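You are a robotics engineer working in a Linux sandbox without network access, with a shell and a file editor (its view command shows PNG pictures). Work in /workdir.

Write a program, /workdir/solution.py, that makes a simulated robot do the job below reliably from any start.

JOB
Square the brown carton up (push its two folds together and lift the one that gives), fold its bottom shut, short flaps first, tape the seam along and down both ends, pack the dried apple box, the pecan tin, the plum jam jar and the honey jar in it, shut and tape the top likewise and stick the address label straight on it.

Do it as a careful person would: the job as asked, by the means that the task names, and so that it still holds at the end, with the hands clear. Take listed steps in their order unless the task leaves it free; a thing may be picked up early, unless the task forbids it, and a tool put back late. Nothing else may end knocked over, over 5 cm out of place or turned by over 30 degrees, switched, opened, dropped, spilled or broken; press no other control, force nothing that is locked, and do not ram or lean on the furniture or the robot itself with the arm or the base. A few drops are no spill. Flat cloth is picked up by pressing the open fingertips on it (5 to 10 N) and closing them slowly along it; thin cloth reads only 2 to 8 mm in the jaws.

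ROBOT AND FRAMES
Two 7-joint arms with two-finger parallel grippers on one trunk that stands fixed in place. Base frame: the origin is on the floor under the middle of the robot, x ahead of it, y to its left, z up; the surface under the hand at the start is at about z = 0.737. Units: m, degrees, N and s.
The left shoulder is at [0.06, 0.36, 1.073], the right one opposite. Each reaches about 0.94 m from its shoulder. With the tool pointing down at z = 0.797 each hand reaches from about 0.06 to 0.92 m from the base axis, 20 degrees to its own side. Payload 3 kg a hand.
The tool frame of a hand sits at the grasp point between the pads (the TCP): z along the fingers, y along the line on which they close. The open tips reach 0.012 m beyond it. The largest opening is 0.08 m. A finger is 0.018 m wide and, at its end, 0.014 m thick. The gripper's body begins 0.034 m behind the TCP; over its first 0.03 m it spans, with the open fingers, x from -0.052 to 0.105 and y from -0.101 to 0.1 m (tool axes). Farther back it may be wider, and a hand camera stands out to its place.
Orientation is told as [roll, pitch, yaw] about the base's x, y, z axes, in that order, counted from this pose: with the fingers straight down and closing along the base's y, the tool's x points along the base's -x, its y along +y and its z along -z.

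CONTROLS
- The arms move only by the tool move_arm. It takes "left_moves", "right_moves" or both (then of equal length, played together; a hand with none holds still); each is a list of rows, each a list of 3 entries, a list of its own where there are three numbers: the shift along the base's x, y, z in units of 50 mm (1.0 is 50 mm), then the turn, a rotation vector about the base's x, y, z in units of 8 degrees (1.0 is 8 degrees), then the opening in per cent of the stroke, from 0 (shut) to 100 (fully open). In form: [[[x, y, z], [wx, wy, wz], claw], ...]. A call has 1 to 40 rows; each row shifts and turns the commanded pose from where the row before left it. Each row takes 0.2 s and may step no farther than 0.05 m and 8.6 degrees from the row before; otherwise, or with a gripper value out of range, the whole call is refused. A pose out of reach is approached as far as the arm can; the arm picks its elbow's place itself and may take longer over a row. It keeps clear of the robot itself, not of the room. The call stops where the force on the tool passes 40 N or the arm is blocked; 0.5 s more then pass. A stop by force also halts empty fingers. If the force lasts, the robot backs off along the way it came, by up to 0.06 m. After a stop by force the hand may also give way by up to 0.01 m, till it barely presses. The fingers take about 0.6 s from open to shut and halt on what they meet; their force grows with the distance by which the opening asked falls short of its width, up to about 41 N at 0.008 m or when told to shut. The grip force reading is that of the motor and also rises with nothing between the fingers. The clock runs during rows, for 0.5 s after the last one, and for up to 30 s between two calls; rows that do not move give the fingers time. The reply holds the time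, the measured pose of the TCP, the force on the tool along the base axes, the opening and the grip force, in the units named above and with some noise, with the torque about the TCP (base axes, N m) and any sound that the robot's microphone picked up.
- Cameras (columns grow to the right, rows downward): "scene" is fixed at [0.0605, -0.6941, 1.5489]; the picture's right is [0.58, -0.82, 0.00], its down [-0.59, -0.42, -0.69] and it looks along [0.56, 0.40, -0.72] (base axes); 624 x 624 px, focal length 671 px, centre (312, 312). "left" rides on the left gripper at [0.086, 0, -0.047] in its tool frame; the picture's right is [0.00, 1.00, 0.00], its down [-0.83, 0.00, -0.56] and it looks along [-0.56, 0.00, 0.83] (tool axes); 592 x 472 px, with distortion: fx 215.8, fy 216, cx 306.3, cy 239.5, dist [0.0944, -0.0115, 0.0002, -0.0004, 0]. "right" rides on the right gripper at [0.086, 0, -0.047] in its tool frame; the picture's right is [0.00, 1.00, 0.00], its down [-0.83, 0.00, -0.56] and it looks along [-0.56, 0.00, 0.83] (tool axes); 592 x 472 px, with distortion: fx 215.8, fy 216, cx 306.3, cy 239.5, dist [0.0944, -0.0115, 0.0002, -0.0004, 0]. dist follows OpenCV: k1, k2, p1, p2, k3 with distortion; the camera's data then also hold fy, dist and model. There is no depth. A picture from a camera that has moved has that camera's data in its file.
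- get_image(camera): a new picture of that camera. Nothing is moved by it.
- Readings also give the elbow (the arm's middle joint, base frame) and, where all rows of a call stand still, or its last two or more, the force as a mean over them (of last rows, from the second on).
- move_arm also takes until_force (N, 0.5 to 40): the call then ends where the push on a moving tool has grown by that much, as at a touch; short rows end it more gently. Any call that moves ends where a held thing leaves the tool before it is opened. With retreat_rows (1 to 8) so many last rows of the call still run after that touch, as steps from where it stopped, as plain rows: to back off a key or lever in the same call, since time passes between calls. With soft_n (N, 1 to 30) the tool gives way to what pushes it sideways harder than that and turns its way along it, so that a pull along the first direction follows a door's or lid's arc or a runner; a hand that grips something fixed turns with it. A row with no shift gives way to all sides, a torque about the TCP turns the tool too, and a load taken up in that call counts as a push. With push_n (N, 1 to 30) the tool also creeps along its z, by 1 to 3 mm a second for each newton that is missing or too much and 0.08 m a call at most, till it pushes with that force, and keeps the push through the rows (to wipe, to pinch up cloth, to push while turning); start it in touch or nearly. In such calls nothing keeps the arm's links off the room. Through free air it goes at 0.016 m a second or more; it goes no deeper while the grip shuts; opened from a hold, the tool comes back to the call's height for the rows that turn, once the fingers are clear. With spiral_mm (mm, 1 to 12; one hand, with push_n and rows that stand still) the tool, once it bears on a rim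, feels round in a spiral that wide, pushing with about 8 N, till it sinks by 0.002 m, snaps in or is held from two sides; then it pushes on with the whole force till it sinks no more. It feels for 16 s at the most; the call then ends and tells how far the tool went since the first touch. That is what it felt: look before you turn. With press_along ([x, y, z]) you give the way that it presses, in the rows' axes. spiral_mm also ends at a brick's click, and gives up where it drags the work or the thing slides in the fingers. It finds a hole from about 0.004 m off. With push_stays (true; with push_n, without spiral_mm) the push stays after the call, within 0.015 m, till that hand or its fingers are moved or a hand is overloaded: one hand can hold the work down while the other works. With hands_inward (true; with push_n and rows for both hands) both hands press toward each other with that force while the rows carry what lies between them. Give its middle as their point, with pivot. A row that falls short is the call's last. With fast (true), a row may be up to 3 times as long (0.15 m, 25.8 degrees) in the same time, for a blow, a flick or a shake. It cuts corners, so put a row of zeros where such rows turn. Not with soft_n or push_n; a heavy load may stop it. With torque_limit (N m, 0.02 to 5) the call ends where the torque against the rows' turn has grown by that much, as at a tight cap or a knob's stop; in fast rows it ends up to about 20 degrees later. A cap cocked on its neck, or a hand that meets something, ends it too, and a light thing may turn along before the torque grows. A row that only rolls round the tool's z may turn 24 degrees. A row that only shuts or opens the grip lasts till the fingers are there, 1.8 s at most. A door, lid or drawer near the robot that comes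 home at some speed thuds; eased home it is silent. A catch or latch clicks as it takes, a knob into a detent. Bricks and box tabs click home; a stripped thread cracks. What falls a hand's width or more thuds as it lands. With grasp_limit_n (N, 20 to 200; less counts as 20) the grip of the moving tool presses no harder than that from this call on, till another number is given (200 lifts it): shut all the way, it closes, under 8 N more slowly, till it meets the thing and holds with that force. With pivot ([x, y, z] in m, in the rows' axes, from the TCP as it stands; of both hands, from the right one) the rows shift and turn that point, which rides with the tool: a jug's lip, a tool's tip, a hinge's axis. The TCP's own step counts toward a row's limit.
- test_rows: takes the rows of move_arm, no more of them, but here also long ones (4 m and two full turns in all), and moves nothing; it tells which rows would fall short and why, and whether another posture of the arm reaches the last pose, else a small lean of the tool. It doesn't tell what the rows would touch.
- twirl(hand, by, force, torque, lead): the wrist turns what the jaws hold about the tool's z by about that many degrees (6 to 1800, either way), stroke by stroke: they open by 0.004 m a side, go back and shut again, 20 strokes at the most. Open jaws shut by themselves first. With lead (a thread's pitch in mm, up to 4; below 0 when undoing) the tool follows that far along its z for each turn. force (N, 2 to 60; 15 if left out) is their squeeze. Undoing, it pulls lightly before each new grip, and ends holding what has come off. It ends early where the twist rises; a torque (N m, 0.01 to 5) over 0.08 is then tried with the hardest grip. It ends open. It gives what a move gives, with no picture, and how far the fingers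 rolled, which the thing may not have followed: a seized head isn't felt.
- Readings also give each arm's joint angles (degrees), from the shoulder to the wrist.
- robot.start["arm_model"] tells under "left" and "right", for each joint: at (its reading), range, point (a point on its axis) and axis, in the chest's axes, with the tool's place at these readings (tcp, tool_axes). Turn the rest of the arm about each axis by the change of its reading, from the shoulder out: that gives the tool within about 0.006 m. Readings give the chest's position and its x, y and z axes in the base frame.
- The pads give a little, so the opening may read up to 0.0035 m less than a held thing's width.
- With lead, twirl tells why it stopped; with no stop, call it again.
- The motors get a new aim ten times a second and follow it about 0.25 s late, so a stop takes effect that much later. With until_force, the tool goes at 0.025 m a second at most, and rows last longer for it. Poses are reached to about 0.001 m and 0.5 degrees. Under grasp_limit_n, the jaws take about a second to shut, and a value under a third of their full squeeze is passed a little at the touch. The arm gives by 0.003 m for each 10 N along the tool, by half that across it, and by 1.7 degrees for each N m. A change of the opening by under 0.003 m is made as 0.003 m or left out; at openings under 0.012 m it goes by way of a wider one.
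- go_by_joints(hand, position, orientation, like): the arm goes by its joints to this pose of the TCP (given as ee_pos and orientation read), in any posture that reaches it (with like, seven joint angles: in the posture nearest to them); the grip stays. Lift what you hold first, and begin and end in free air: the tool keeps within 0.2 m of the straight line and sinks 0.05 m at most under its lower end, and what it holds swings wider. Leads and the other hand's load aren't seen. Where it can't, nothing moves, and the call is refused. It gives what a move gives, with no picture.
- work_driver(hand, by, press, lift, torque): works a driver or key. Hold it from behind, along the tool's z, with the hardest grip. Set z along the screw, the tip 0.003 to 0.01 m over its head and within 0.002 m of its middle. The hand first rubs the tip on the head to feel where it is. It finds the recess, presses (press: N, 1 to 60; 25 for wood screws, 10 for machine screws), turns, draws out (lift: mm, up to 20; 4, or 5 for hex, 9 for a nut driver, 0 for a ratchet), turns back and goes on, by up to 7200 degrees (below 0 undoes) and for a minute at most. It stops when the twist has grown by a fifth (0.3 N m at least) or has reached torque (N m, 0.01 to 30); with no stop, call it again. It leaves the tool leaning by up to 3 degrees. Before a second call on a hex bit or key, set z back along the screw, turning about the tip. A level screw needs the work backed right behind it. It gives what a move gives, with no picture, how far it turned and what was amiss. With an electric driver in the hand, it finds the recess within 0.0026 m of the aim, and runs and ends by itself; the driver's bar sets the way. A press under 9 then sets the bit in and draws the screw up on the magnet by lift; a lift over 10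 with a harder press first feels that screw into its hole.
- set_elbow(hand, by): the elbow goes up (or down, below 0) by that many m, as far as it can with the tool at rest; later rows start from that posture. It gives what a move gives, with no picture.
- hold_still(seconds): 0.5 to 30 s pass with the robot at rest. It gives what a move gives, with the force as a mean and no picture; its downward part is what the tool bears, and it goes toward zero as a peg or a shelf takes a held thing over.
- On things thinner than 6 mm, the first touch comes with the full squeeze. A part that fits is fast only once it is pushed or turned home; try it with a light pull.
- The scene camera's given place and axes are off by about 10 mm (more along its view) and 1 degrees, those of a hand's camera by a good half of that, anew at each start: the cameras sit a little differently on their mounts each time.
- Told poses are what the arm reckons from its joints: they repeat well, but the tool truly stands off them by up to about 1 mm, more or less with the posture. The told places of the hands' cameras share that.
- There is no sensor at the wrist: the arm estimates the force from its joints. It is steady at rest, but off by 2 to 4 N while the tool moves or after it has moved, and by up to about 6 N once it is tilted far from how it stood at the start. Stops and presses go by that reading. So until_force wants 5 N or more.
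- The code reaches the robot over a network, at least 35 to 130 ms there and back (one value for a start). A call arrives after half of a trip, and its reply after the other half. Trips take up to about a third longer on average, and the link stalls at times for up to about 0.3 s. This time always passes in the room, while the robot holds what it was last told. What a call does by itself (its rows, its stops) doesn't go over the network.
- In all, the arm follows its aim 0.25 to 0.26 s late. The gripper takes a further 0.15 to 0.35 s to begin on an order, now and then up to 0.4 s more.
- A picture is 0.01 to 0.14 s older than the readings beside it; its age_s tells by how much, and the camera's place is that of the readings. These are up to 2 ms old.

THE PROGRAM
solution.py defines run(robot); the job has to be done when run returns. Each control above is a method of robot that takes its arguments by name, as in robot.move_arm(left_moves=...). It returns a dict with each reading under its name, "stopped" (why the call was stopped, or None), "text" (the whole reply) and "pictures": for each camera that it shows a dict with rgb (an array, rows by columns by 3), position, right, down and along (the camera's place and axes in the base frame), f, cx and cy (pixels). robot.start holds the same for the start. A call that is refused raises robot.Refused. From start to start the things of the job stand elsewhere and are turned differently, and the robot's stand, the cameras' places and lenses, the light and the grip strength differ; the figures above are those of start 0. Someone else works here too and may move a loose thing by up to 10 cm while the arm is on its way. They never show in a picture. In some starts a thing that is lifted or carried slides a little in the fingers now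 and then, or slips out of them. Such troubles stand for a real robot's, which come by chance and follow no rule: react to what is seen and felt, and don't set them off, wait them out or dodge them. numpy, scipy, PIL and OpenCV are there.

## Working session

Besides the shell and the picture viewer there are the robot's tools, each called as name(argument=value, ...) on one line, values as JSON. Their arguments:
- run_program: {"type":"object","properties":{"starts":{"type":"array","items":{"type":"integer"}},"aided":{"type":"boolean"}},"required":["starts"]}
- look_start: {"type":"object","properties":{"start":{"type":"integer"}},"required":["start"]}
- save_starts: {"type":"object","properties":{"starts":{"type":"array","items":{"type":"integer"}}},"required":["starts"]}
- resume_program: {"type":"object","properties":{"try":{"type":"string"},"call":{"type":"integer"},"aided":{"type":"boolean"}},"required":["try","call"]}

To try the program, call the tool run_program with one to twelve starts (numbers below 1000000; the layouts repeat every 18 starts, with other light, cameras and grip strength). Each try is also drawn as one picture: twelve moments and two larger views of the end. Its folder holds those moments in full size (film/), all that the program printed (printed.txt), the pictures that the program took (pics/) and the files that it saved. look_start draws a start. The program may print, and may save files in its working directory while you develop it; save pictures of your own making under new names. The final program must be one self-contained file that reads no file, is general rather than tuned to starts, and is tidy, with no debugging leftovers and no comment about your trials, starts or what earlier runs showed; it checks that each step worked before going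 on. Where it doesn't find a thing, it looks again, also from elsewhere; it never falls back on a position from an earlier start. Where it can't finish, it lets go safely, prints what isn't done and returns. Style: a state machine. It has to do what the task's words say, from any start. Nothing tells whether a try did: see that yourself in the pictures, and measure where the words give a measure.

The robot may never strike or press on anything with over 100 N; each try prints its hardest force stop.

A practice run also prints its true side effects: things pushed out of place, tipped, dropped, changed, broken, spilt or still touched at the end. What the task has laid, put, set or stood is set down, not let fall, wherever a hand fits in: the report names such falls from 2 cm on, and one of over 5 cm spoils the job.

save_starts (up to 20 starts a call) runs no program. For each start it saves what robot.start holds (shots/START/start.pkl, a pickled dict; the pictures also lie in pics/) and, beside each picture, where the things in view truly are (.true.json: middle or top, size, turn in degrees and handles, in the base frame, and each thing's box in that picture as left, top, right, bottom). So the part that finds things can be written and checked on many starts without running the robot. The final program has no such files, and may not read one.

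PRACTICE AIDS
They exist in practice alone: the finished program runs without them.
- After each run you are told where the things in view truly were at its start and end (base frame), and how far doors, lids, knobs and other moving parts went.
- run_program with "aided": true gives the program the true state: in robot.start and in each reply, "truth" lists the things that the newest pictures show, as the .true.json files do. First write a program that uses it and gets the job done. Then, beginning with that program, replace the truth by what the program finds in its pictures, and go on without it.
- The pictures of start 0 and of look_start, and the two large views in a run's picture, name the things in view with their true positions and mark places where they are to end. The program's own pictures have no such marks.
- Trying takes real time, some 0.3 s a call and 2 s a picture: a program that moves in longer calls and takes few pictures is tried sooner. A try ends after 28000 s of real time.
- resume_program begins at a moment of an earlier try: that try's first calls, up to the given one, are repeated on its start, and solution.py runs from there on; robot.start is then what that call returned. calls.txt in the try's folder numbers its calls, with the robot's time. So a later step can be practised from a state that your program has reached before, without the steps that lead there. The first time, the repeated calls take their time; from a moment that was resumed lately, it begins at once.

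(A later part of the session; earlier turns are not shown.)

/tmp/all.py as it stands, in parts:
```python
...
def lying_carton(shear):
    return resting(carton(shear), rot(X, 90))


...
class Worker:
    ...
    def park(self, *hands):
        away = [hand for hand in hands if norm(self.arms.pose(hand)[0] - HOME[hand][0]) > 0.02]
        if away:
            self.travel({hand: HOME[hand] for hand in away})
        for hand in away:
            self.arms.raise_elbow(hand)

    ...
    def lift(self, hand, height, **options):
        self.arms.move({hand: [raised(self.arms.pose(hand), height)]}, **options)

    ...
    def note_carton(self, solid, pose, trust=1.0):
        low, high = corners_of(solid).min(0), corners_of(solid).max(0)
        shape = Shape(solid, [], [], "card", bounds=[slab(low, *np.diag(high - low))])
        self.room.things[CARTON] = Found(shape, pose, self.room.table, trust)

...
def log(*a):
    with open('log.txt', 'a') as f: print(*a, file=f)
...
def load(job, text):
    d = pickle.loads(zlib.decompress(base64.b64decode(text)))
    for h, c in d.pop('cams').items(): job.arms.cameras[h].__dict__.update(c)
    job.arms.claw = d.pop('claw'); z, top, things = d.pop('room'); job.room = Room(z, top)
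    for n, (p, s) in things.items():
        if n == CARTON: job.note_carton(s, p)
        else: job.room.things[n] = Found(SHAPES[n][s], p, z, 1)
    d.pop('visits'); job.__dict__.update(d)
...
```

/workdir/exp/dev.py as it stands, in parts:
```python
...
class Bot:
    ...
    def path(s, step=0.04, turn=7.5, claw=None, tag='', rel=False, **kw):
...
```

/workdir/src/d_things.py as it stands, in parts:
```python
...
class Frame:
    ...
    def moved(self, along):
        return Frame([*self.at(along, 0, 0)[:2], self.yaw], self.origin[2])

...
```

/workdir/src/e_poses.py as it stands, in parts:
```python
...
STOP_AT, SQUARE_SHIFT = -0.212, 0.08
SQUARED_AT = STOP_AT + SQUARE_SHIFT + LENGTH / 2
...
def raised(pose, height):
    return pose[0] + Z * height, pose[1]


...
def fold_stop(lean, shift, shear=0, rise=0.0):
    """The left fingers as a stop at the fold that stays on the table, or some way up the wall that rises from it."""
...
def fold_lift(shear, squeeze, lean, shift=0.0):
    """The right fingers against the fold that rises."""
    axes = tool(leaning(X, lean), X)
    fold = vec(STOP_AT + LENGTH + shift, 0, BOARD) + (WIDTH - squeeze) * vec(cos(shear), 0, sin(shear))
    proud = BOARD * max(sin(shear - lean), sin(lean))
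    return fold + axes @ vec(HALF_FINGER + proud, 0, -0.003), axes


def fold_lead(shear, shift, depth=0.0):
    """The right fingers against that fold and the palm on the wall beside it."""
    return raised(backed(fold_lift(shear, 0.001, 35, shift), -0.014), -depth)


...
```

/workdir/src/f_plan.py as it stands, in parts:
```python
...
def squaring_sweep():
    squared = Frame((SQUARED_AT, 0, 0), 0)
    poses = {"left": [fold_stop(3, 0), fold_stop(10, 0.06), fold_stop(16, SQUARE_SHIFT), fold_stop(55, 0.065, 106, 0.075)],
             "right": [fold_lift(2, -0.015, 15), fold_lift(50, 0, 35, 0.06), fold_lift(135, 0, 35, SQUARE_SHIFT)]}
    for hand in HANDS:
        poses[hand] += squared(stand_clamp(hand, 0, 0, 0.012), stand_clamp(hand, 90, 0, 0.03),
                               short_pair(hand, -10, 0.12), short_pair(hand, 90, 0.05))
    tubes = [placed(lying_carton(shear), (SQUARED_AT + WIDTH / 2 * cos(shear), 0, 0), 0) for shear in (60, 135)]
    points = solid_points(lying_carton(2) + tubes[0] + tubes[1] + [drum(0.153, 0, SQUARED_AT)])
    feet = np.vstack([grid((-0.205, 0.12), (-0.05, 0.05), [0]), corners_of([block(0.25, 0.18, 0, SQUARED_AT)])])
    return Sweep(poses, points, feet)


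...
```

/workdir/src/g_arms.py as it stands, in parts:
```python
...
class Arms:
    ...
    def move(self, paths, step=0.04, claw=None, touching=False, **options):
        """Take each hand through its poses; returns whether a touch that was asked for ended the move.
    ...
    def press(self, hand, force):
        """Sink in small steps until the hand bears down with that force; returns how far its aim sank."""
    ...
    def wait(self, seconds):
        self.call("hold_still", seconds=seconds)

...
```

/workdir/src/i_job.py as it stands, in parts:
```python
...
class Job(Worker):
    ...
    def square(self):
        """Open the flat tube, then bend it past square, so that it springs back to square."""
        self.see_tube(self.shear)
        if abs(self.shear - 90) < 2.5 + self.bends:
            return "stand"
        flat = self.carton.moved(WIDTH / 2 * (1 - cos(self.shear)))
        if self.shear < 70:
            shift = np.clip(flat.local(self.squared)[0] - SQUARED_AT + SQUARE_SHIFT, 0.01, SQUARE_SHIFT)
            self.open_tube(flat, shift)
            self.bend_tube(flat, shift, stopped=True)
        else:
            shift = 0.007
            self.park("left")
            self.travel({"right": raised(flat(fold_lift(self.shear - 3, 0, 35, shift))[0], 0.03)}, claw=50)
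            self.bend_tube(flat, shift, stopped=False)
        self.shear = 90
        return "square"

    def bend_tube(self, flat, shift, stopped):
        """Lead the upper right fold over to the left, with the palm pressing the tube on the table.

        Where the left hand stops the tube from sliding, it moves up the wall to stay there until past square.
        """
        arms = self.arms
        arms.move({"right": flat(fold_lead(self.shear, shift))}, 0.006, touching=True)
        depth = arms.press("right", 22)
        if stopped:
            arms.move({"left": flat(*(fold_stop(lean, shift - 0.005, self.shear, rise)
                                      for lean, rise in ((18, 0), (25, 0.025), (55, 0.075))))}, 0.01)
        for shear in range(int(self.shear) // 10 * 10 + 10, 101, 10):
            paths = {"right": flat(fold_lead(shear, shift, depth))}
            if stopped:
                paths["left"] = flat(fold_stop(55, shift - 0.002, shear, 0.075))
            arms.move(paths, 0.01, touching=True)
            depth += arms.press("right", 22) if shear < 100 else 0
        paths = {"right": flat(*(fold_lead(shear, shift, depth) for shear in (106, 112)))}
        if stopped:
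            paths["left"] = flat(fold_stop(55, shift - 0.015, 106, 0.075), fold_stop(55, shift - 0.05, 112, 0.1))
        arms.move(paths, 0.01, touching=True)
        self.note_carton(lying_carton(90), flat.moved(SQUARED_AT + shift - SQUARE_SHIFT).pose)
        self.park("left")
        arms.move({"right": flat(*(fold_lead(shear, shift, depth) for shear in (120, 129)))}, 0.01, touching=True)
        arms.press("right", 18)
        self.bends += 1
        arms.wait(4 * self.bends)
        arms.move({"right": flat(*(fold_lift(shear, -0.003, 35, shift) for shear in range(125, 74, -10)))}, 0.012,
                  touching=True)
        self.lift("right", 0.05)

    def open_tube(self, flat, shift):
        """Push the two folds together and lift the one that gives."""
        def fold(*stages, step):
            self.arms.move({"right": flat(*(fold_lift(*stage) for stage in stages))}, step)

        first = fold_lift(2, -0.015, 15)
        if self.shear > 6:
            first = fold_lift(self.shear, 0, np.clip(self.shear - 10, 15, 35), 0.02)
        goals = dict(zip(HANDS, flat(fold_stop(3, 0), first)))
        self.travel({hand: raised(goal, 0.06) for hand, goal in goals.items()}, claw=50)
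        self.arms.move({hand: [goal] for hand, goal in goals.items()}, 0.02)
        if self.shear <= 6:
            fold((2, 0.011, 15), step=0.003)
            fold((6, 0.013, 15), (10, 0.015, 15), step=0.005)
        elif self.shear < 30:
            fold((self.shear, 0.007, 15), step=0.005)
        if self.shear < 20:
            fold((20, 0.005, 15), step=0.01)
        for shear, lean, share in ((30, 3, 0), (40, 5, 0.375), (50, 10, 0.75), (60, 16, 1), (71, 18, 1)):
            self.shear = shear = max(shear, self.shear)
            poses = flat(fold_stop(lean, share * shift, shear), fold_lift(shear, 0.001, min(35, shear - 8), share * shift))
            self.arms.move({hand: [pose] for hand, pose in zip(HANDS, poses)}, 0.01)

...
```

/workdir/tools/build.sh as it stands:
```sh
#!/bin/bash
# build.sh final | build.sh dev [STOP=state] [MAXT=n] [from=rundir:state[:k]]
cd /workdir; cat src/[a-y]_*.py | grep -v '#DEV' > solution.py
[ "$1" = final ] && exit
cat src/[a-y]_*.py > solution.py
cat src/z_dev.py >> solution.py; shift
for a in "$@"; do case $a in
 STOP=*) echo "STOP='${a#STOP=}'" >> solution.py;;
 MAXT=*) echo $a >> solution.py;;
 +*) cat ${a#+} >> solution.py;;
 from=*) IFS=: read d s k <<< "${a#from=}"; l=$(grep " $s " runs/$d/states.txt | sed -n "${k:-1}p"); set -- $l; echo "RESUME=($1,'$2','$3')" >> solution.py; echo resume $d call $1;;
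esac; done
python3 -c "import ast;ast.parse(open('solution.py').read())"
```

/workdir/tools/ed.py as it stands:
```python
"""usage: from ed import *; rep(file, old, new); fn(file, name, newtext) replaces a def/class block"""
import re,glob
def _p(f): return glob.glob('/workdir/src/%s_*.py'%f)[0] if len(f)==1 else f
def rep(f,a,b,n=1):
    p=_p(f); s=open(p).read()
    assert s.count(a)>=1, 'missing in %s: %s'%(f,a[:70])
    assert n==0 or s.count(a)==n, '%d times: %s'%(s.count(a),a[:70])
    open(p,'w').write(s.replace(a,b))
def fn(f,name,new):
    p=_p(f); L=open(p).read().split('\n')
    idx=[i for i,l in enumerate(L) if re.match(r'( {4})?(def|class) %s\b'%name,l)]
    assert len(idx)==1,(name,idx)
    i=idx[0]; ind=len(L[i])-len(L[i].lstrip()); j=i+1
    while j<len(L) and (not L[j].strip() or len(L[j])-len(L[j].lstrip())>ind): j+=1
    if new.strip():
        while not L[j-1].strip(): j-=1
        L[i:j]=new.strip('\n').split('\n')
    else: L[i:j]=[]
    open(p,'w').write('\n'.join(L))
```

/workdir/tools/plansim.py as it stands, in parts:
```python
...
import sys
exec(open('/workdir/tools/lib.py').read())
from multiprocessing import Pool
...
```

resume_program(try="060_start1", call=62, aided=true)

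```text
start 1: the program ran to its end; ended at 195 s after 39 calls; force stops 0; side effects: none; picture: runs/061_start1/film.png
truly, at the start (base frame, m): brown carton middle [0.588, -0.268, 0.746], turned -81.0 degrees; dried apple box middle [0.553, 0.027, 0.761], turned -87.0 degrees; brown carton inside top [0.543, -0.275, 0.833], turned -81.0 degrees; pecan tin middle [0.668, 0.029, 0.759], turned -162.0 degrees; plum jam jar middle [0.579, -0.081, 0.773], turned 87.0 degrees; honey jar middle [0.465, -0.135, 0.773], turned -51.0 degrees; address label middle [0.849, -0.068, 0.82], turned -77.0 degrees; brown carton left bottom flap middle [0.493, -0.247, 0.753], turned to 0.0 degrees (shut 90.0, open 0.0); brown carton front bottom flap middle [0.495, -0.283, 0.746], turned to 0.0 degrees (shut 90.0, open 0.0); brown carton left wall middle [0.582, -0.234, 0.753], turned to 2.0 degrees (shut 90.0, open 0.0); brown carton back bottom flap middle [0.521, -0.451, 0.756], turned to 0.0 degrees (shut 90.0, open 0.0); brown carton back wall middle [0.613, -0.436, 0.756], turned to 178.0 degrees (shut 90.0, open 0.0); brown carton left top flap middle [0.671, -0.22, 0.753], turned to 0.0 degrees (shut 90.0, open 0.0); brown carton front top flap middle [0.68, -0.254, 0.746], turned to 0.0 degrees (shut 90.0, open 0.0); brown carton back top flap middle [0.706, -0.422, 0.756], turned to 0.0 degrees (shut 90.0, open 0.0); label feeder middle [0.874, -0.062, 0.782], turned -77.0 degrees
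truly, at the end (base frame, m): brown carton middle [0.599, -0.341, 0.746], turned -81.0 degrees; dried apple box middle [0.553, 0.027, 0.761], turned -87.0 degrees; pecan tin middle [0.74, 0.08, 0.759], turned -117.0 degrees; plum jam jar middle [0.661, 0.157, 0.773], turned 87.0 degrees; honey jar middle [0.563, 0.158, 0.773], turned -51.0 degrees; address label middle [0.849, -0.068, 0.82], turned -77.0 degrees; brown carton back bottom flap middle [0.505, -0.347, 0.92], turned to 0.1 degrees (shut 90.0, open 0.0); brown carton back wall middle [0.597, -0.333, 0.92], turned to 87.2 degrees (shut 90.0, open 0.0); brown carton back top flap middle [0.69, -0.318, 0.92], turned to 0.1 degrees (shut 90.0, open 0.0); brown carton left bottom flap middle [0.49, -0.23, 0.833], turned to -0.0 degrees (shut 90.0, open 0.0); brown carton right bottom flap middle [0.528, -0.471, 0.833], turned to -0.0 degrees (shut 90.0, open 0.0); brown carton left wall middle [0.579, -0.216, 0.833], turned to 92.8 degrees (shut 90.0, open 0.0); brown carton right wall middle [0.617, -0.457, 0.833], turned to 92.8 degrees (shut 90.0, open 0.0); brown carton left top flap middle [0.668, -0.203, 0.833], turned to -0.0 degrees (shut 90.0, open 0.0); brown carton right top flap middle [0.706, -0.443, 0.833], turned to -0.0 degrees (shut 90.0, open 0.0); brown carton front bottom flap middle [0.506, -0.355, 0.746], turned to 0.0 degrees (shut 90.0, open 0.0)
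truly, parts that move: brown carton left bottom flap turns from 90 (shut) to 0 (open) degrees: 0 at the start, 0 to 0 on the way, -0 at the end; brown carton front bottom flap turns from 90 (shut) to 0 (open) degrees: 0 at the start, 0 to 0.1 on the way, 0 at the end; brown carton left wall turns from 90 (shut) to 0 (open) degrees: 2 at the start, 2 to 135 on the way, 92.8 at the end; brown carton back bottom flap turns from 90 (shut) to 0 (open) degrees: 0 at the start, 0 to 0.1 on the way, 0.1 at the end; brown carton back wall turns from 90 (shut) to 0 (open) degrees: 178 at the start, 45 to 178 on the way, 87.2 at the end; brown carton left top flap turns from 90 (shut) to 0 (open) degrees: 0 at the start, 0 to 0 on the way, -0 at the end; brown carton front top flap turns from 90 (shut) to 0 (open) degrees: 0 at the start, 0 to 0.1 on the way, 0.1 at the end; brown carton back top flap turns from 90 (shut) to 0 (open) degrees: 0 at the start, 0 to 0.1 on the way, 0.1 at the end
```

```bash
cd /workdir && cat > tools/sq.sh <<'E'
#!/bin/bash
awk '/== square/{p=1} /== stand/{exit} p' /workdir/runs/$1_start$2/log.txt | grep -v -E '^#[0-9]+ (pic|>look|>park|park|back_off|fold|>open_tube|lift) ' | sed -E 's/ w40//g; s/ y-[0-9]+//; s/_tube//' | cut -c1-170 | grep -v -E '^#.* lw([2-9]|[2-5][0-9]) '
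E
chmod +x tools/sq.sh; tools/sq.sh 061 1
```

```text
== square @62 t129 real114
   see carton 0.600,-0.351,-81.475 [2.2] trust 0.77 err -0,1 yaw -0.5 | lw2
#74 open L 579,-210,764 F-3,17,0 | R 630,-547,907 F2,-10,18 lw63 c598,-341,751 t2 
#75 open L 580,-210,764 F-1,14,0 M-0.5,-0.2,0.0 | R 626,-521,919 F4,-14,23 lw73 c599,-341,752 t3 
#76 bend R 627,-530,915 F-0,-17,35 e9 lw70 c599,-341,752 t3 
#77 bend R 627,-528,916 F2,-15,30 e6 lw70 c598,-341,751 t3 
#78 bend R 627,-528,916 F1,-13,24 e3 lw70 c598,-341,751 t3 
#79 bend L 581,-219,822 F-3,16,-4 lw87 c599,-347,783 t18 
#80 bend L 578,-218,823 F2,-2,-10 e6 | R 624,-500,924 F1,-9,29 M2.0,0.4,0.1 e5 lw96 c598,-346,784 t18 
#81 bend R 624,-500,926 F-2,-8,26 M1.8,0.2,0.3 e4 lw97 c598,-346,784 t18 
#82 bend R 624,-499,926 F-2,-8,24 M1.8,0.1,0.3 e4 lw97 c598,-346,784 t18 
#83 bend L 578,-205,828 F-2,7,2 M0.6,-0.2,0.1 e7 | R 619,-470,925 F-0,-4,16 M-0.2,-0.5,0.0 e4 lw91 c599,-343,748 t1 
#84 bend R 618,-471,921 F1,-4,10 e5  c599,-343,746 t0 
#85 bend R 619,-471,919 F2,-6,14 e4 lw91 c599,-343,746 t0 
#86 bend R 619,-471,919 F-1,-6,22 e4 lw91 c599,-343,746 t0 
#87 bend L 576,-191,826 F1,2,0 M0.6,-0.1,-0.1 e5 | R 615,-440,915 F-1,-3,16 e5 lw103 c600,-345,747 t0 
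#88 bend L 564,-121,843 F2,-2,1 M0.4,-0.1,-0.3 e7 | R 610,-405,904 F-2,3,13 e8 lw115 c600,-346,746 t0 
#91 bend R 602,-365,873 F0,-1,0 e9 lw131 c599,-338,746 t0 
#92 bend R 602,-365,870 F0,1,3 e8 lw132 c599,-338,746 t0 
#93 bend R 603,-365,865 F-0,-1,2 e9 lw134 c599,-342,746 t0 
#94 bend R 603,-365,865 F-0,-3,10 e6 lw135 c599,-342,746 t0 
#95 bend R 604,-366,864 F-1,-6,16 M0.5,0.1,0.2 e5 lw135 c599,-342,746 t0 
#96 bend L 370,501,1099 F0,-0,1 | R 604,-366,864 F-0,-5,16 M0.5,0.1,0.2 lw135 c599,-341,746 t0 
#97 bend R 624,-506,918 F0,-1,0 e8 lw92 c599,-341,746 t0 
== square @98 t189 real204
   see carton 0.598,-0.336,-81.199 [92.9] trust 0.70 err -0,1 yaw -0.2 | lw92
```

```bash
cd /workdir && cat > /tmp/e.py <<'E'
import sys; sys.path.insert(0,'/workdir/tools')
from ed import *
fn('e','fold_lead','')
fn('i','bend_tube','''
    def bend_tube(self, flat, shift, stopped):
        """Lead the upper right fold over to the left, pressing the tube on the table.

        Where the left hand stops the tube from sliding, it moves up the wall to stay there until past square.
        """
        def lead(shear, gap=0.002):
            paths = {"right": flat(raised(fold_lift(shear, 0.001, 35, shift), -depth))}
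            if stopped and shear < 115:
                paths["left"] = flat(fold_stop(55, shift - gap, shear, 0.075))
            arms.move(paths, 0.01, touching=True)

        arms = self.arms
        depth = arms.press("right", 24)
        if stopped:
            arms.move({"left": flat(*(fold_stop(lean, shift - 0.011, self.shear, rise)
                                      for lean, rise in ((23, 0), (25, 0.025), (55, 0.075))))}, 0.01)
        for shear in (85, 92):
            lead(shear)
            depth += arms.press("right", 22)
        lead(100)
        depth += arms.press("right", 22)
        lead(114, 0.04)
        self.note_carton(lying_carton(90), flat.moved(SQUARED_AT + shift - SQUARE_SHIFT).pose)
        self.park("left")
        for shear in (124, 134):
            lead(shear)
        arms.press("right", 16)
        self.bends += 1
        arms.wait(4 * self.bends)
        arms.move({"right": flat(*(fold_lift(shear, -0.003, 35, shift) for shear in range(125, 74, -10)))}, 0.012,
                  touching=True)
        self.lift("right", 0.05)
''')
rep('i','''0.03)}, claw=50)
            self.bend_tube''','''0.03)}, claw=50)
            self.arms.move({"right": flat(fold_lift(self.shear, 0, 35, shift))}, 0.01)
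            self.bend_tube''')
rep('i','(60, 16, 1), (71, 18, 1))','(60, 16, 1), (69, 20, 1), (77, 23, 1))')
rep('f','fold_stop(16, SQUARE_SHIFT), fold_stop(55, 0.065, 106, 0.075)]','fold_stop(23, 0.07), fold_stop(55, 0.04, 114, 0.075)]')
E
python3 /tmp/e.py; sed -n '/^def fold_lift/,/^def clamp/p' src/e_poses.py; tools/build.sh dev STOP=stand MAXT=1
```

```text
def fold_lift(shear, squeeze, lean, shift=0.0):
    """The right fingers against the fold that rises."""
    axes = tool(leaning(X, lean), X)
    fold = vec(STOP_AT + LENGTH + shift, 0, BOARD) + (WIDTH - squeeze) * vec(cos(shear), 0, sin(shear))
    proud = BOARD * max(sin(shear - lean), sin(lean))
    return fold + axes @ vec(HALF_FINGER + proud, 0, -0.003), axes


def clamp(hand, point, camera, half):
```

run_program(starts=[6,14,17], aided=true)

```text
start 6: the program ran to its end; ended at 179 s after 103 calls; force stops 0; side effects: none; picture: runs/062_start6/film.png
truly, at the start (base frame, m): brown carton middle [0.454, -0.181, 0.738], turned -70.0 degrees; dried apple box middle [0.344, 0.191, 0.754], turned -89.0 degrees; brown carton inside top [0.412, -0.197, 0.825], turned -70.0 degrees; pecan tin middle [0.448, 0.237, 0.752], turned -69.0 degrees; plum jam jar middle [0.493, 0.058, 0.765], turned -89.0 degrees; honey jar middle [0.394, 0.026, 0.765], turned -93.0 degrees; address label middle [0.597, 0.122, 0.812], turned -79.0 degrees; label feeder middle [0.623, 0.127, 0.774], turned -79.0 degrees; brown carton back top flap middle [0.601, -0.308, 0.748], turned to 0.0 degrees (shut 90.0, open 0.0); brown carton right top flap middle [0.609, -0.342, 0.741], turned to -0.0 degrees (shut 90.0, open 0.0); leaflet middle [0.864, -0.168, 0.869], turned -70.0 degrees; brown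 carton back wall middle [0.513, -0.341, 0.748], turned to 178.0 degrees (shut 90.0, open 0.0); brown carton right wall middle [0.525, -0.374, 0.741], turned to 2.0 degrees (shut 90.0, open 0.0); brown carton front top flap middle [0.542, -0.149, 0.738], turned to 0.0 degrees (shut 90.0, open 0.0); brown carton left top flap middle [0.526, -0.117, 0.745], turned to 0.0 degrees (shut 90.0, open 0.0); brown carton back bottom flap middle [0.425, -0.373, 0.748], turned to 0.0 degrees (shut 90.0, open 0.0)
truly, at the end (base frame, m): brown carton middle [0.461, -0.234, 0.738], turned -72.0 degrees; dried apple box middle [0.344, 0.191, 0.754], turned -89.0 degrees; brown carton inside top [0.419, -0.248, 0.825], turned -72.0 degrees; pecan tin middle [0.448, 0.237, 0.752], turned -69.0 degrees; plum jam jar middle [0.493, 0.058, 0.765], turned -89.0 degrees; honey jar middle [0.64, -0.059, 0.765], turned -93.0 degrees; address label middle [0.597, 0.122, 0.812], turned -79.0 degrees; label feeder middle [0.623, 0.127, 0.774], turned -79.0 degrees; brown carton back bottom flap middle [0.393, -0.329, 0.897], turned to 0.1 degrees (shut 90.0, open 0.0); brown carton right bottom flap middle [0.424, -0.41, 0.817], turned to 0.0 degrees (shut 90.0, open 0.0); brown carton back wall middle [0.483, -0.3, 0.897], turned to 114.3 degrees (shut 90.0, open 0.0); brown carton right wall middle [0.509, -0.383, 0.817], turned to 65.7 degrees (shut 90.0, open 0.0); brown carton left top flap middle [0.52, -0.124, 0.819], turned to 0.0 degrees (shut 90.0, open 0.0); brown carton left wall middle [0.435, -0.151, 0.819], turned to 65.7 degrees (shut 90.0, open 0.0); red tape gun middle [0.602, -0.577, 0.766], turned 22.0 degrees; brown carton left bottom flap middle [0.349, -0.179, 0.819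], turned to 0.0 degrees (shut 90.0, open 0.0)
truly, parts that move: brown carton back top flap turns from 90 (shut) to 0 (open) degrees: 0 at the start, 0 to 0.1 on the way, 0.1 at the end; brown carton right top flap turns from 90 (shut) to 0 (open) degrees: -0 at the start, -0 to -0 on the way, -0 at the end; brown carton back wall turns from 90 (shut) to 0 (open) degrees: 178 at the start, 57.9 to 178 on the way, 114.3 at the end; brown carton right wall turns from 90 (shut) to 0 (open) degrees: 2 at the start, 2 to 122.1 on the way, 65.7 at the end; brown carton front top flap turns from 90 (shut) to 0 (open) degrees: 0 at the start, 0 to 0.1 on the way, 0.1 at the end; brown carton left top flap turns from 90 (shut) to 0 (open) degrees: 0 at the start, 0 to 0 on the way, 0 at the end; brown carton back bottom flap turns from 90 (shut) to 0 (open) degrees: 0 at the start, 0 to 0.1 on the way, 0.1 at the end; brown carton right bottom flap turns from 90 (shut) to 0 (open) degrees: -0 at the start, -0 to -0 on the way, 0 at the end
Trying to square the carton up: the left hand did not get where it was sent
Backing off: the left hand did not get where it was sent
Backing off: the left hand did not get where it was sent

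start 14: the program ran to its end; ended at 294 s after 155 calls; force stops 0; side effects: none; picture: runs/062_start14/film.png
truly, at the start (base frame, m): brown carton middle [0.48, -0.347, 0.75], turned -83.0 degrees; dried apple box middle [0.462, 0.089, 0.765], turned -113.0 degrees; brown carton inside top [0.436, -0.353, 0.836], turned -83.0 degrees; pecan tin middle [0.577, -0.002, 0.763], turned 118.0 degrees; plum jam jar middle [0.489, -0.14, 0.776], turned -73.0 degrees; honey jar middle [0.435, -0.057, 0.776], turned -179.0 degrees; address label middle [0.701, -0.041, 0.823], turned -99.0 degrees; brown carton back bottom flap middle [0.407, -0.527, 0.76], turned to 0.0 degrees (shut 90.0, open 0.0); brown carton back wall middle [0.5, -0.516, 0.76], turned to 178.0 degrees (shut 90.0, open 0.0); brown carton front bottom flap middle [0.387, -0.358, 0.75], turned to 0.0 degrees (shut 90.0, open 0.0); label feeder middle [0.727, -0.045, 0.785], turned -99.0 degrees; brown carton back top flap middle [0.594, -0.504, 0.76], turned to 0.0 degrees (shut 90.0, open 0.0); brown carton left bottom flap middle [0.386, -0.323, 0.757], turned to 0.0 degrees (shut 90.0, open 0.0); brown carton left wall middle [0.476, -0.312, 0.757], turned to 2.0 degrees (shut 90.0, open 0.0); brown carton front top flap middle [0.573, -0.336, 0.75], turned to 0.0 degrees (shut 90.0, open 0.0); brown carton left top flap middle [0.565, -0.301, 0.757], turned to 0.0 degrees (shut 90.0, open 0.0)
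truly, at the end (base frame, m): brown carton middle [0.493, -0.321, 0.75], turned -90.0 degrees; dried apple box middle [0.462, 0.089, 0.765], turned -113.0 degrees; pecan tin middle [0.577, -0.002, 0.763], turned 118.0 degrees; plum jam jar middle [0.643, 0.097, 0.776], turned -73.0 degrees; honey jar middle [0.74, 0.118, 0.776], turned 136.0 degrees; address label middle [0.701, -0.041, 0.823], turned -99.0 degrees; brown carton back bottom flap middle [0.399, -0.308, 0.923], turned to 0.1 degrees (shut 90.0, open 0.0); brown carton back wall middle [0.493, -0.308, 0.923], turned to 85.5 degrees (shut 90.0, open 0.0); brown carton back top flap middle [0.587, -0.308, 0.923], turned to 0.1 degrees (shut 90.0, open 0.0); brown carton right bottom flap middle [0.403, -0.436, 0.836], turned to 0.0 degrees (shut 90.0, open 0.0); brown carton left bottom flap middle [0.403, -0.193, 0.836], turned to 0.0 degrees (shut 90.0, open 0.0); brown carton right wall middle [0.493, -0.436, 0.837], turned to 94.5 degrees (shut 90.0, open 0.0); brown carton left wall middle [0.493, -0.193, 0.836], turned to 94.5 degrees (shut 90.0, open 0.0); brown carton right top flap middle [0.583, -0.437, 0.836], turned to 0.0 degrees (shut 90.0, open 0.0); brown carton left top flap middle [0.583, -0.193, 0.836], turned to 0.0 degrees (shut 90.0, open 0.0); brown carton front bottom flap middle [0.399, -0.321, 0.75], turned to 0.3 degrees (shut 90.0, open 0.0)
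truly, parts that move: brown carton back bottom flap turns from 90 (shut) to 0 (open) degrees: 0 at the start, 0 to 0.1 on the way, 0.1 at the end; brown carton back wall turns from 90 (shut) to 0 (open) degrees: 178 at the start, 45 to 178 on the way, 85.5 at the end; brown carton front bottom flap turns from 90 (shut) to 0 (open) degrees: 0 at the start, 0 to 0.3 on the way, 0.3 at the end; brown carton back top flap turns from 90 (shut) to 0 (open) degrees: 0 at the start, 0 to 0.1 on the way, 0.1 at the end; brown carton left bottom flap turns from 90 (shut) to 0 (open) degrees: 0 at the start, 0 to 0 on the way, 0 at the end; brown carton left wall turns from 90 (shut) to 0 (open) degrees: 2 at the start, 2 to 135 on the way, 94.5 at the end; brown carton front top flap turns from 90 (shut) to 0 (open) degrees: 0 at the start, 0 to 0.1 on the way, 0 at the end; brown carton left top flap turns from 90 (shut) to 0 (open) degrees: 0 at the start, 0 to 0 on the way, 0 at the end

start 17: the program ran to its end; ended at 239 s after 123 calls; force stops 0; side effects: none; picture: runs/062_start17/film.png
truly, at the start (base frame, m): brown carton middle [0.495, -0.173, 0.742], turned -94.0 degrees; dried apple box middle [0.4, 0.125, 0.757], turned -91.0 degrees; brown carton inside top [0.451, -0.17, 0.829], turned -94.0 degrees; pecan tin middle [0.503, 0.151, 0.755], turned -2.0 degrees; plum jam jar middle [0.503, 0.234, 0.769], turned -37.0 degrees; honey jar middle [0.397, 0.006, 0.769], turned 71.0 degrees; address label middle [0.616, 0.051, 0.815], turned -90.0 degrees; label feeder middle [0.642, 0.05, 0.778], turned -90.0 degrees; brown carton left wall middle [0.497, -0.138, 0.749], turned to 2.0 degrees (shut 90.0, open 0.0); brown carton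 back wall middle [0.484, -0.342, 0.752], turned to 178.0 degrees (shut 90.0, open 0.0); brown carton left top flap middle [0.587, -0.144, 0.749], turned to 0.0 degrees (shut 90.0, open 0.0); brown carton front top flap middle [0.589, -0.179, 0.742], turned to 0.0 degrees (shut 90.0, open 0.0); brown carton left bottom flap middle [0.408, -0.132, 0.749], turned to 0.0 degrees (shut 90.0, open 0.0); brown carton front bottom flap middle [0.401, -0.167, 0.742], turned to 0.0 degrees (shut 90.0, open 0.0); brown carton back top flap middle [0.578, -0.349, 0.752], turned to 0.0 degrees (shut 90.0, open 0.0); brown carton back bottom flap middle [0.39, -0.336, 0.752], turned to 0.0 degrees (shut 90.0, open 0.0)
truly, at the end (base frame, m): brown carton middle [0.436, -0.229, 0.742], turned -92.0 degrees; dried apple box middle [0.622, 0.259, 0.757], turned -45.0 degrees; pecan tin middle [0.503, 0.151, 0.755], turned -2.0 degrees; plum jam jar middle [0.503, 0.234, 0.769], turned -37.0 degrees; honey jar middle [0.4, 0.26, 0.769], turned 72.0 degrees; address label middle [0.616, 0.051, 0.815], turned -90.0 degrees; brown carton back bottom flap middle [0.343, -0.216, 0.915], turned to 0.1 degrees (shut 90.0, open 0.0); brown carton back wall middle [0.436, -0.219, 0.915], turned to 86.9 degrees (shut 90.0, open 0.0); brown carton back top flap middle [0.53, -0.223, 0.915], turned to 0.1 degrees (shut 90.0, open 0.0); brown carton right bottom flap middle [0.341, -0.342, 0.829], turned to -0.0 degrees (shut 90.0, open 0.0); brown carton left bottom flap middle [0.351, -0.099, 0.829], turned to 0.0 degrees (shut 90.0, open 0.0); brown carton right wall middle [0.431, -0.346, 0.829], turned to 93.1 degrees (shut 90.0, open 0.0); brown carton left wall middle [0.441, -0.102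, 0.829], turned to 93.1 degrees (shut 90.0, open 0.0); brown carton right top flap middle [0.521, -0.349, 0.829], turned to -0.0 degrees (shut 90.0, open 0.0); brown carton left top flap middle [0.531, -0.106, 0.829], turned to 0.0 degrees (shut 90.0, open 0.0); brown carton front bottom flap middle [0.342, -0.225, 0.742], turned to 0.2 degrees (shut 90.0, open 0.0)
truly, parts that move: brown carton left wall turns from 90 (shut) to 0 (open) degrees: 2 at the start, 2 to 135 on the way, 93.1 at the end; brown carton back wall turns from 90 (shut) to 0 (open) degrees: 178 at the start, 45 to 178 on the way, 86.9 at the end; brown carton left top flap turns from 90 (shut) to 0 (open) degrees: 0 at the start, 0 to 0 on the way, 0 at the end; brown carton front top flap turns from 90 (shut) to 0 (open) degrees: 0 at the start, 0 to 0 on the way, 0 at the end; brown carton left bottom flap turns from 90 (shut) to 0 (open) degrees: 0 at the start, 0 to 0 on the way, 0 at the end; brown carton front bottom flap turns from 90 (shut) to 0 (open) degrees: 0 at the start, 0 to 0.2 on the way, 0.2 at the end; brown carton back top flap turns from 90 (shut) to 0 (open) degrees: 0 at the start, 0 to 0.1 on the way, 0.1 at the end; brown carton back bottom flap turns from 90 (shut) to 0 (open) degrees: 0 at the start, 0 to 0.1 on the way, 0.1 at the end
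```

```bash
cd /workdir && for s in 6 14 17; do tools/sq.sh 062 $s; done
```

```text
== square @69 t130 real120
   see carton 0.470,-0.261,-72.775 [1.9] trust 0.72 err -0,0 yaw 0.2 | lw2
#81 open L 428,-124,756 F-6,15,-2 | R 529,-451,896 F3,-10,12 lw62 c468,-249,743 t2 
#82 open L 427,-123,756 F-7,12,-3 | R 522,-427,908 F1,-9,17 lw71 c468,-249,743 t2 
#83 open L 428,-122,756 F-10,15,-2 M-0.9,-0.6,0.2 | R 516,-409,914 F2,-14,15 lw79 c469,-249,744 t3 
#84 bend R 516,-409,914 F-0,-16,23 e3 lw79 c469,-249,744 t3 
#85 bend L 427,-127,814 F-2,1,-2 e5 lw77 c468,-249,738 t0 
#86 bend L 427,-123,815 F-3,5,-0 e3 | R 509,-384,919 F-2,-6,27 e4 lw85 c468,-249,738 t0 
#87 bend R 509,-383,919 F-2,-5,22 lw85 c468,-249,738 t0 
#88 bend L 424,-114,815 F-4,6,-0 | R 503,-363,920 F-3,-5,20 M0.5,0.0,0.0 lw92 c468,-249,738 t0 
#89 bend L 422,-105,814 F-3,3,-2 e3 | R 495,-342,910 F-0,-5,3 M0.5,0.0,0.0 e6 lw103 c468,-254,738 t0 
#90 bend R 495,-341,907 F-2,-4,4 M0.5,-0.1,0.3 e6 lw104 c469,-256,738 t0 
#91 bend R 495,-340,904 F-0,-2,9 e5 lw106 c469,-258,738 t0 
#92 bend R 495,-339,904 F-5,-1,19 M0.5,0.2,0.1 e5 lw106 c469,-258,739 t0 
#93 bend L 406,-53,808 F-3,2,-2 e5 | R 483,-302,888 F0,-1,5 w39 e6 lw120 c469,-258,738 t0 
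    joints -96,8,99,143,-147,-33,119
    joints -96,8,98,143,-147,-33,118
TROUBLE square the left hand did not get where it was sent
    joints -104,9,107,144,-148,-32,120
    joints -104,9,107,144,-148,-33,120
    joints -106,9,108,144,-148,-32,120
== square @101 t176 real167
    joints -110,8,113,144,-147,-32,120 -3,-30,-30,140,-16,67,-30
    joints -115,8,119,144,-146,-33,120
TROUBLE square the left hand did not get where it was sent
END square t179 real169
== square @69 t139 real126
   see carton 0.490,-0.377,-89.888 [2.] trust 0.71 err -0,1 yaw 0.1 | lw2
#81 open L 489,-233,766 F-1,20,-2 | R 490,-576,909 F2,-13,16 lw62 c490,-365,754 t2 
#82 open L 490,-233,767 F-2,17,-2 | R 490,-552,920 F-0,-10,19 lw72 c491,-367,755 t3 
#83 open L 489,-233,768 F-1,15,-2 M-1.1,-0.3,0.0 | R 490,-532,926 F0,-15,21 lw79 c490,-367,756 t3 
#84 bend L 487,-236,826 F1,2,-3 M-0.5,-0.1,0.1 e5 lw77 c490,-366,750 t0 
#85 bend L 488,-233,828 F1,4,-2 M-0.4,-0.1,0.2 e3 | R 490,-506,931 F-0,-6,23 lw85 c490,-366,750 t0 
#86 bend L 488,-224,827 F1,5,-2 | R 490,-484,931 F-2,-4,22 e3 lw92 c490,-366,750 t0 
#87 bend L 488,-213,825 F1,2,-4 | R 490,-460,926 F2,-2,3 e5 lw102 c490,-369,750 t0 
#88 bend R 490,-462,918 F1,-1,4 e7 lw105 c490,-375,750 t0 
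#89 bend R 490,-462,914 F1,-2,5 e7 lw107 c490,-376,750 t0 
#90 bend R 491,-461,912 F1,-2,10 e6 lw107 c490,-376,750 t0 
#91 bend R 490,-461,909 F-0,-3,14 M0.5,0.1,0.1 e4 lw108 c490,-376,750 t0 
#92 bend R 491,-461,908 F0,-4,18 M0.6,0.1,0.1 e4 lw108 c490,-376,750 t0 
#93 bend R 491,-461,908 F-1,-4,21 M0.8,0.2,0.2 e4 lw108 c490,-377,750 t0 
#94 bend L 488,-161,820 F2,-1,-3 e6 | R 490,-422,888 F0,-1,2 e9 lw124 c489,-377,750 t0 
#97 bend R 489,-396,874 F1,-2,0 e9 lw132 c490,-369,750 t0 
#98 bend R 493,-376,866 F1,-12,30 M0.6,0.0,-0.1 e4 lw135 c493,-350,750 t0 
#99 bend R 492,-375,866 F1,-10,20 M0.6,-0.1,-0.1 e3 lw135 c493,-350,750 t0 
#100 bend R 492,-375,866 F1,-7,15 M0.6,-0.1,-0.1 e4 lw135 c493,-349,750 t0 
#101 bend L 370,500,1100 F-1,-1,-2 | R 492,-374,866 F1,-6,15 M0.6,-0.1,-0.2 lw135 c493,-349,750 t0 
#102 bend R 490,-535,920 F1,0,2 e9 lw92 c492,-349,750 t0 
== square @103 t197 real182
   see carton 0.491,-0.343,-89.970 [93.6] trust 0.62 err -1,1 yaw 0.0 | lw92
#108 >square R 492,-475,962 F-0,-0,0 lw92 c492,-349,750 t0 
#109 square R 491,-467,933 F1,0,1 lw92 c492,-349,750 t0 
#110 bend R 491,-467,928 F2,-1,1 lw93 c492,-349,750 t0 
#111 bend R 490,-467,925 F2,-1,1 lw94 c492,-349,750 t0 
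#112 bend R 491,-467,922 F1,-1,5 lw95 c492,-349,750 t0 
#113 bend R 491,-466,922 F-2,1,14 e6 lw95 c492,-349,750 t0 
#114 bend R 491,-465,922 F-4,2,24 M0.4,0.6,-0.2 e10 lw96 c492,-349,750 t0 
#115 bend R 491,-492,921 F-5,-3,29 M0.3,0.5,-0.1 e11 lw87 c492,-349,750 t0 
#116 bend R 491,-492,921 F-4,-2,23 M0.3,0.4,0.0 e8 lw87 c492,-349,750 t0 
#117 bend R 491,-470,922 F-3,0,20 M0.3,0.5,-0.1 e8 lw94 c492,-349,750 t0 
#118 bend R 491,-446,919 F-2,2,17 M0.3,0.4,0.0 e7 lw102 c492,-349,750 t0 
#119 bend R 491,-446,918 F-6,3,22 M0.4,0.5,-0.0 e9 lw102 c492,-349,750 t0 
#120 bend R 491,-409,899 F3,-1,2 M0.2,0.4,-0.1 lw121 c492,-364,750 t0 
#121 bend R 491,-384,884 F-1,-2,0 lw131 c492,-364,750 t0 
#122 bend R 491,-361,868 F-1,-5,12 M0.4,-0.0,0.2 e3 lw135 c492,-338,750 t0 
#123 bend R 491,-361,868 F-1,-5,13 M0.5,-0.0,0.2 e4 lw135 c492,-337,750 t0 
#124 bend R 491,-361,867 F-1,-5,13 M0.5,-0.0,0.2 e5 lw135 c492,-337,750 t0 
#125 bend R 492,-361,867 F-2,-7,17 M0.5,-0.0,0.2 e6 lw135 c492,-337,750 t0 
#126 bend L 370,500,1100 F0,0,-1 w80 | R 492,-361,867 F-0,-5,16 M0.6,0.0,0.1 lw135 c492,-337,750 t0 
#127 bend R 491,-522,929 F1,0,0  c492,-336,750 t0 
== square @128 t241 real216
   see carton 0.492,-0.328,-90.034 [95.] trust 0.71 err -0,2 yaw -0.0 | lw94
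#133 >square R 492,-458,961 F-0,0,1 lw94 c492,-336,750 t0 
#134 square R 492,-449,933 F1,-2,1 lw94 c492,-336,750 t0 
#135 bend R 492,-449,928 F1,-0,1 lw95 c492,-336,750 t0 
#136 bend R 492,-448,924 F1,-0,0 lw96 c492,-336,750 t0 
#137 bend R 492,-448,921 F0,0,3 lw97 c492,-336,750 t0 
#138 bend R 492,-448,921 F-2,1,14 M0.3,0.5,-0.0 e6 lw97 c492,-336,750 t0 
#139 bend R 492,-447,921 F-2,2,20 M0.3,0.6,-0.1 e9 lw97 c492,-336,750 t0 
#140 bend R 492,-446,921 F-5,3,26 M0.4,0.6,-0.1 e11 lw98 c492,-336,750 t0 
#141 bend R 492,-476,922 F-5,-1,33 M0.3,0.6,0.0 e13 lw87 c492,-336,750 t0 
#142 bend R 492,-477,922 F-2,-0,22 M0.2,0.6,-0.0 e9 lw87 c492,-336,750 t0 
#143 bend R 492,-456,922 F1,-0,20 M0.5,0.7,-0.2 e8 lw94 c492,-336,750 t0 
#144 bend R 492,-432,918 F-2,1,18 M0.4,0.5,-0.1 e8 lw102 c492,-336,750 t0 
#145 bend R 492,-431,918 F-3,3,20 M0.3,0.6,-0.1 e9 lw103 c492,-336,750 t0 
#146 bend R 491,-395,899 F1,1,4 lw121 c492,-350,750 t0 
#147 bend R 492,-370,884 F2,0,1 lw131 c492,-350,750 t0 
#148 bend R 492,-347,868 F2,-5,6 lw135 c493,-323,750 t0 
#149 bend R 493,-348,867 F0,-7,14 e6 lw135 c493,-323,750 t0 
#150 bend L 369,500,1100 F-0,-1,-2 w80 | R 493,-347,867 F0,-6,14 lw135 c493,-322,750 t0 
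#151 bend R 492,-508,929 F0,-0,-0  c493,-321,750 t0 
== square @152 t288 real252
   see carton 0.492,-0.313,-90.094 [94.9] trust 0.69 err -1,1 yaw -0.1 | lw94
== square @86 t175 real149
   see carton 0.435,-0.257,-91.670 [2.1] trust 0.47 err 1,0 | lw2
#98 open L 440,-113,760 F2,19,-1 | R 430,-456,902 F-1,-13,19 lw62  
#99 open L 440,-113,759 F2,15,-1 | R 431,-432,913 F-2,-13,23 M0.4,0.1,0.2 lw71  
#100 open L 440,-112,759 F2,16,-2 M-1.0,0.1,0.0 | R 431,-411,919 F3,-16,26 lw79  
#101 bend L 436,-118,820 F-1,2,-2 e7 lw77  
#102 bend L 437,-114,820 F1,8,-2 e4 | R 430,-386,918 F-2,-7,10 M0.2,-0.5,0.1 e5 lw88  
#103 bend R 430,-386,916 F-2,-8,17 M0.2,-0.4,0.2   
#104 bend R 430,-385,915 F-2,-8,19 M0.3,-0.3,0.2   
#105 bend L 437,-105,819 F1,6,-3 e5 | R 431,-364,913 F1,-4,10 e5 lw98  
#106 bend R 431,-363,913 F-3,-2,21 e4 lw98  
#107 bend L 437,-96,817 F-1,5,-4 M-0.6,-0.1,0.0 e6 | R 432,-342,905 F2,-5,7 e6 lw108  
#108 bend R 432,-342,903 F1,-6,12 e4 lw108  
#109 bend R 432,-342,901 F0,-6,15 e4 lw109  
#110 bend R 432,-341,900 F-2,-6,20 M0.5,-0.1,0.0 e4 lw109  
#111 bend L 438,-43,812 F-0,-1,-2 e8 | R 432,-303,882 F-0,-4,2 M0.3,-0.4,0.0 e8 lw123  
#114 bend R 433,-277,868 F-0,-2,2 e8 lw133  
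#115 bend R 436,-255,858 F-0,-11,32 M0.6,-0.2,-0.1 lw135  
#116 bend R 436,-255,858 F0,-8,20 M0.6,-0.3,-0.1 lw135  
#117 bend R 436,-254,858 F1,-7,15 M0.6,-0.2,-0.1 e4 lw135  
#118 bend L 370,500,1100 F-1,-0,0 | R 435,-254,858 F1,-6,15 M0.5,-0.2,-0.1 lw135  
#119 bend R 429,-415,913 F0,1,0 e9 lw93  
== square @120 t234 real207
   see carton 0.437,-0.224,-92.103 [93.1] trust 0.58 err 1,-0 yaw -0.1 | lw93
```

```bash
cd /workdir && grep -A14 '^#93 ' runs/062_start6/log.txt | cut -c1-330; python3 - <<'E'
import pickle
s=pickle.load(open('/workdir/shots/0/start.pkl','rb'))
for h in ('left','right'):
    m=s['arm_model'][h]
    print(h, type(m), m.keys() if isinstance(m,dict) else '')
    for k,v in m.items(): print('  ',k,v)
E
```

```text
#93 bend_tube L 406,-53,808 F-3,2,-2 w40 e5 | R 483,-302,888 F0,-1,5 w39 e6 lw120 c469,-258,738 y-72 t0 
#94 >park L 388,222,961 F-1,0,-0 w40 e311 lw122 c470,-263,738 y-72 t0 !! left hand out of reach, approached as far as the arm can: row 10 (row 10: joint 6, 7 at its end (1 is at the shoulder); short by 0.02 m and 3.0 degrees)
    joints -96,8,99,143,-147,-33,119
#95 >park L 388,224,961 F-1,-1,-0 w40 e309 lw122 c470,-263,738 y-72 t0 !! left hand out of reach, approached as far as the arm can: row 2 (row 2: joint 6, 7 at its end (1 is at the shoulder); short by 0.032 m and 5.0 degrees)
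    joints -96,8,98,143,-147,-33,118
TROUBLE square the left hand did not get where it was sent
#96 back_off L 386,226,965 F-1,-1,-1 w40 e35 lw122 c470,-263,738 y-72 t0 !! left hand out of reach, approached as far as the arm can: row 1 (row 1: joint 6, 7 at its end (1 is at the shoulder); short by 0.009 m and 1.0 degrees)
    joints -104,9,107,144,-148,-32,120
#97 back_off R 478,-288,921 F-2,-2,1 w39 lw107 c461,-234,738 y-72 t0 
#98 >park L 386,228,965 F-1,-1,-0 w40 e304 lw107 c461,-234,738 y-72 t0 !! left hand out of reach, approached as far as the arm can: row 2 (row 2: joint 6, 7 at its end (1 is at the shoulder); short by 0.032 m and 5.0 degrees)
    joints -104,9,107,144,-148,-33,120
#99 >park L 385,231,965 F-1,-2,0 w40 e301 lw107 c461,-234,738 y-72 t0 !! left hand out of reach, approached as far as the arm can: row 2 (row 2: joint 6, 7 at its end (1 is at the shoulder); short by 0.035 m and 5.0 degrees)
    joints -106,9,108,144,-148,-32,120
#100 >park R 390,-640,1100 F0,1,0 w40 lw65 c461,-234,738 y-72 t0 
#101 park R 390,-640,1100 F-0,1,-1 w40 lw65 c461,-234,738 y-72 t0 
left <class 'dict'> dict_keys(['at', 'range', 'point', 'axis', 'slides', 'tcp', 'tool_axes'])
   at [7.6, -4.47, 7.43, 126.54, 0.73, 57.8, 14.69]
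   range [[-164.0, 164.0], [-99.0, 99.0], [-164.0, 164.0], [6.0, 174.0], [-164.0, 164.0], [-33.0, 179.0], [-209.0, 119.0]]
   point [[0.06, 0.36, 0.0], [0.06, 0.36, 0.0], [0.0356, 0.3633, 0.315], [0.115, 0.3419, 0.3214], [0.4719, 0.2476, 0.1872], [0.4719, 0.2476, 0.1872], [0.5572, 0.2253, 0.0804]]
   axis [[0.0, 0.0, -1.0], [0.1322, 0.9912, 0.0], [0.0773, -0.0103, -0.997], [0.2589, 0.9658, 0.0101], [-0.8196, 0.2142, 0.5314], [0.2524, 0.9676, -0.0007], [-0.0014, 0.0011, 1.0]]
   slides [False, False, False, False, False, False, False]
   tcp [0.5573, 0.2252, -0.0196]
   tool_axes [[-1.0, -0.0012, -0.0014], [-0.0012, 1.0, -0.0011], [0.0014, -0.0011, -1.0]]
right <class 'dict'> dict_keys(['at', 'range', 'point', 'axis', 'slides', 'tcp', 'tool_axes'])
   at [0.95, -3.82, 2.22, 128.83, 0.2, 55.07, 3.03]
   range [[-164.0, 164.0], [-99.0, 99.0], [-164.0, 164.0], [6.0, 174.0], [-164.0, 164.0], [-33.0, 179.0], [-209.0, 119.0]]
   point [[0.06, -0.36, 0.0], [0.06, -0.36, 0.0], [0.039, -0.3604, 0.3153], [0.1212, -0.3558, 0.3208], [0.4824, -0.3361, 0.168], [0.4824, -0.3361, 0.168], [0.5702, -0.3314, 0.0609]]
   axis [[0.0, 0.0, 1.0], [-0.0167, 0.9999, 0.0], [-0.0666, -0.0011, 0.9978], [-0.0554, 0.9985, -0.0026], [0.8178, 0.0439, -0.5738], [-0.0533, 0.9986, 0.0003], [-0.0015, 0.0002, -1.0]]
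   slides [False, False, False, False, False, False, False]
   tcp [0.57, -0.3314, -0.0391]
   tool_axes [[-1.0, -0.0005, 0.0015], [-0.0005, 1.0, 0.0002], [-0.0015, 0.0002, -1.0]]
```

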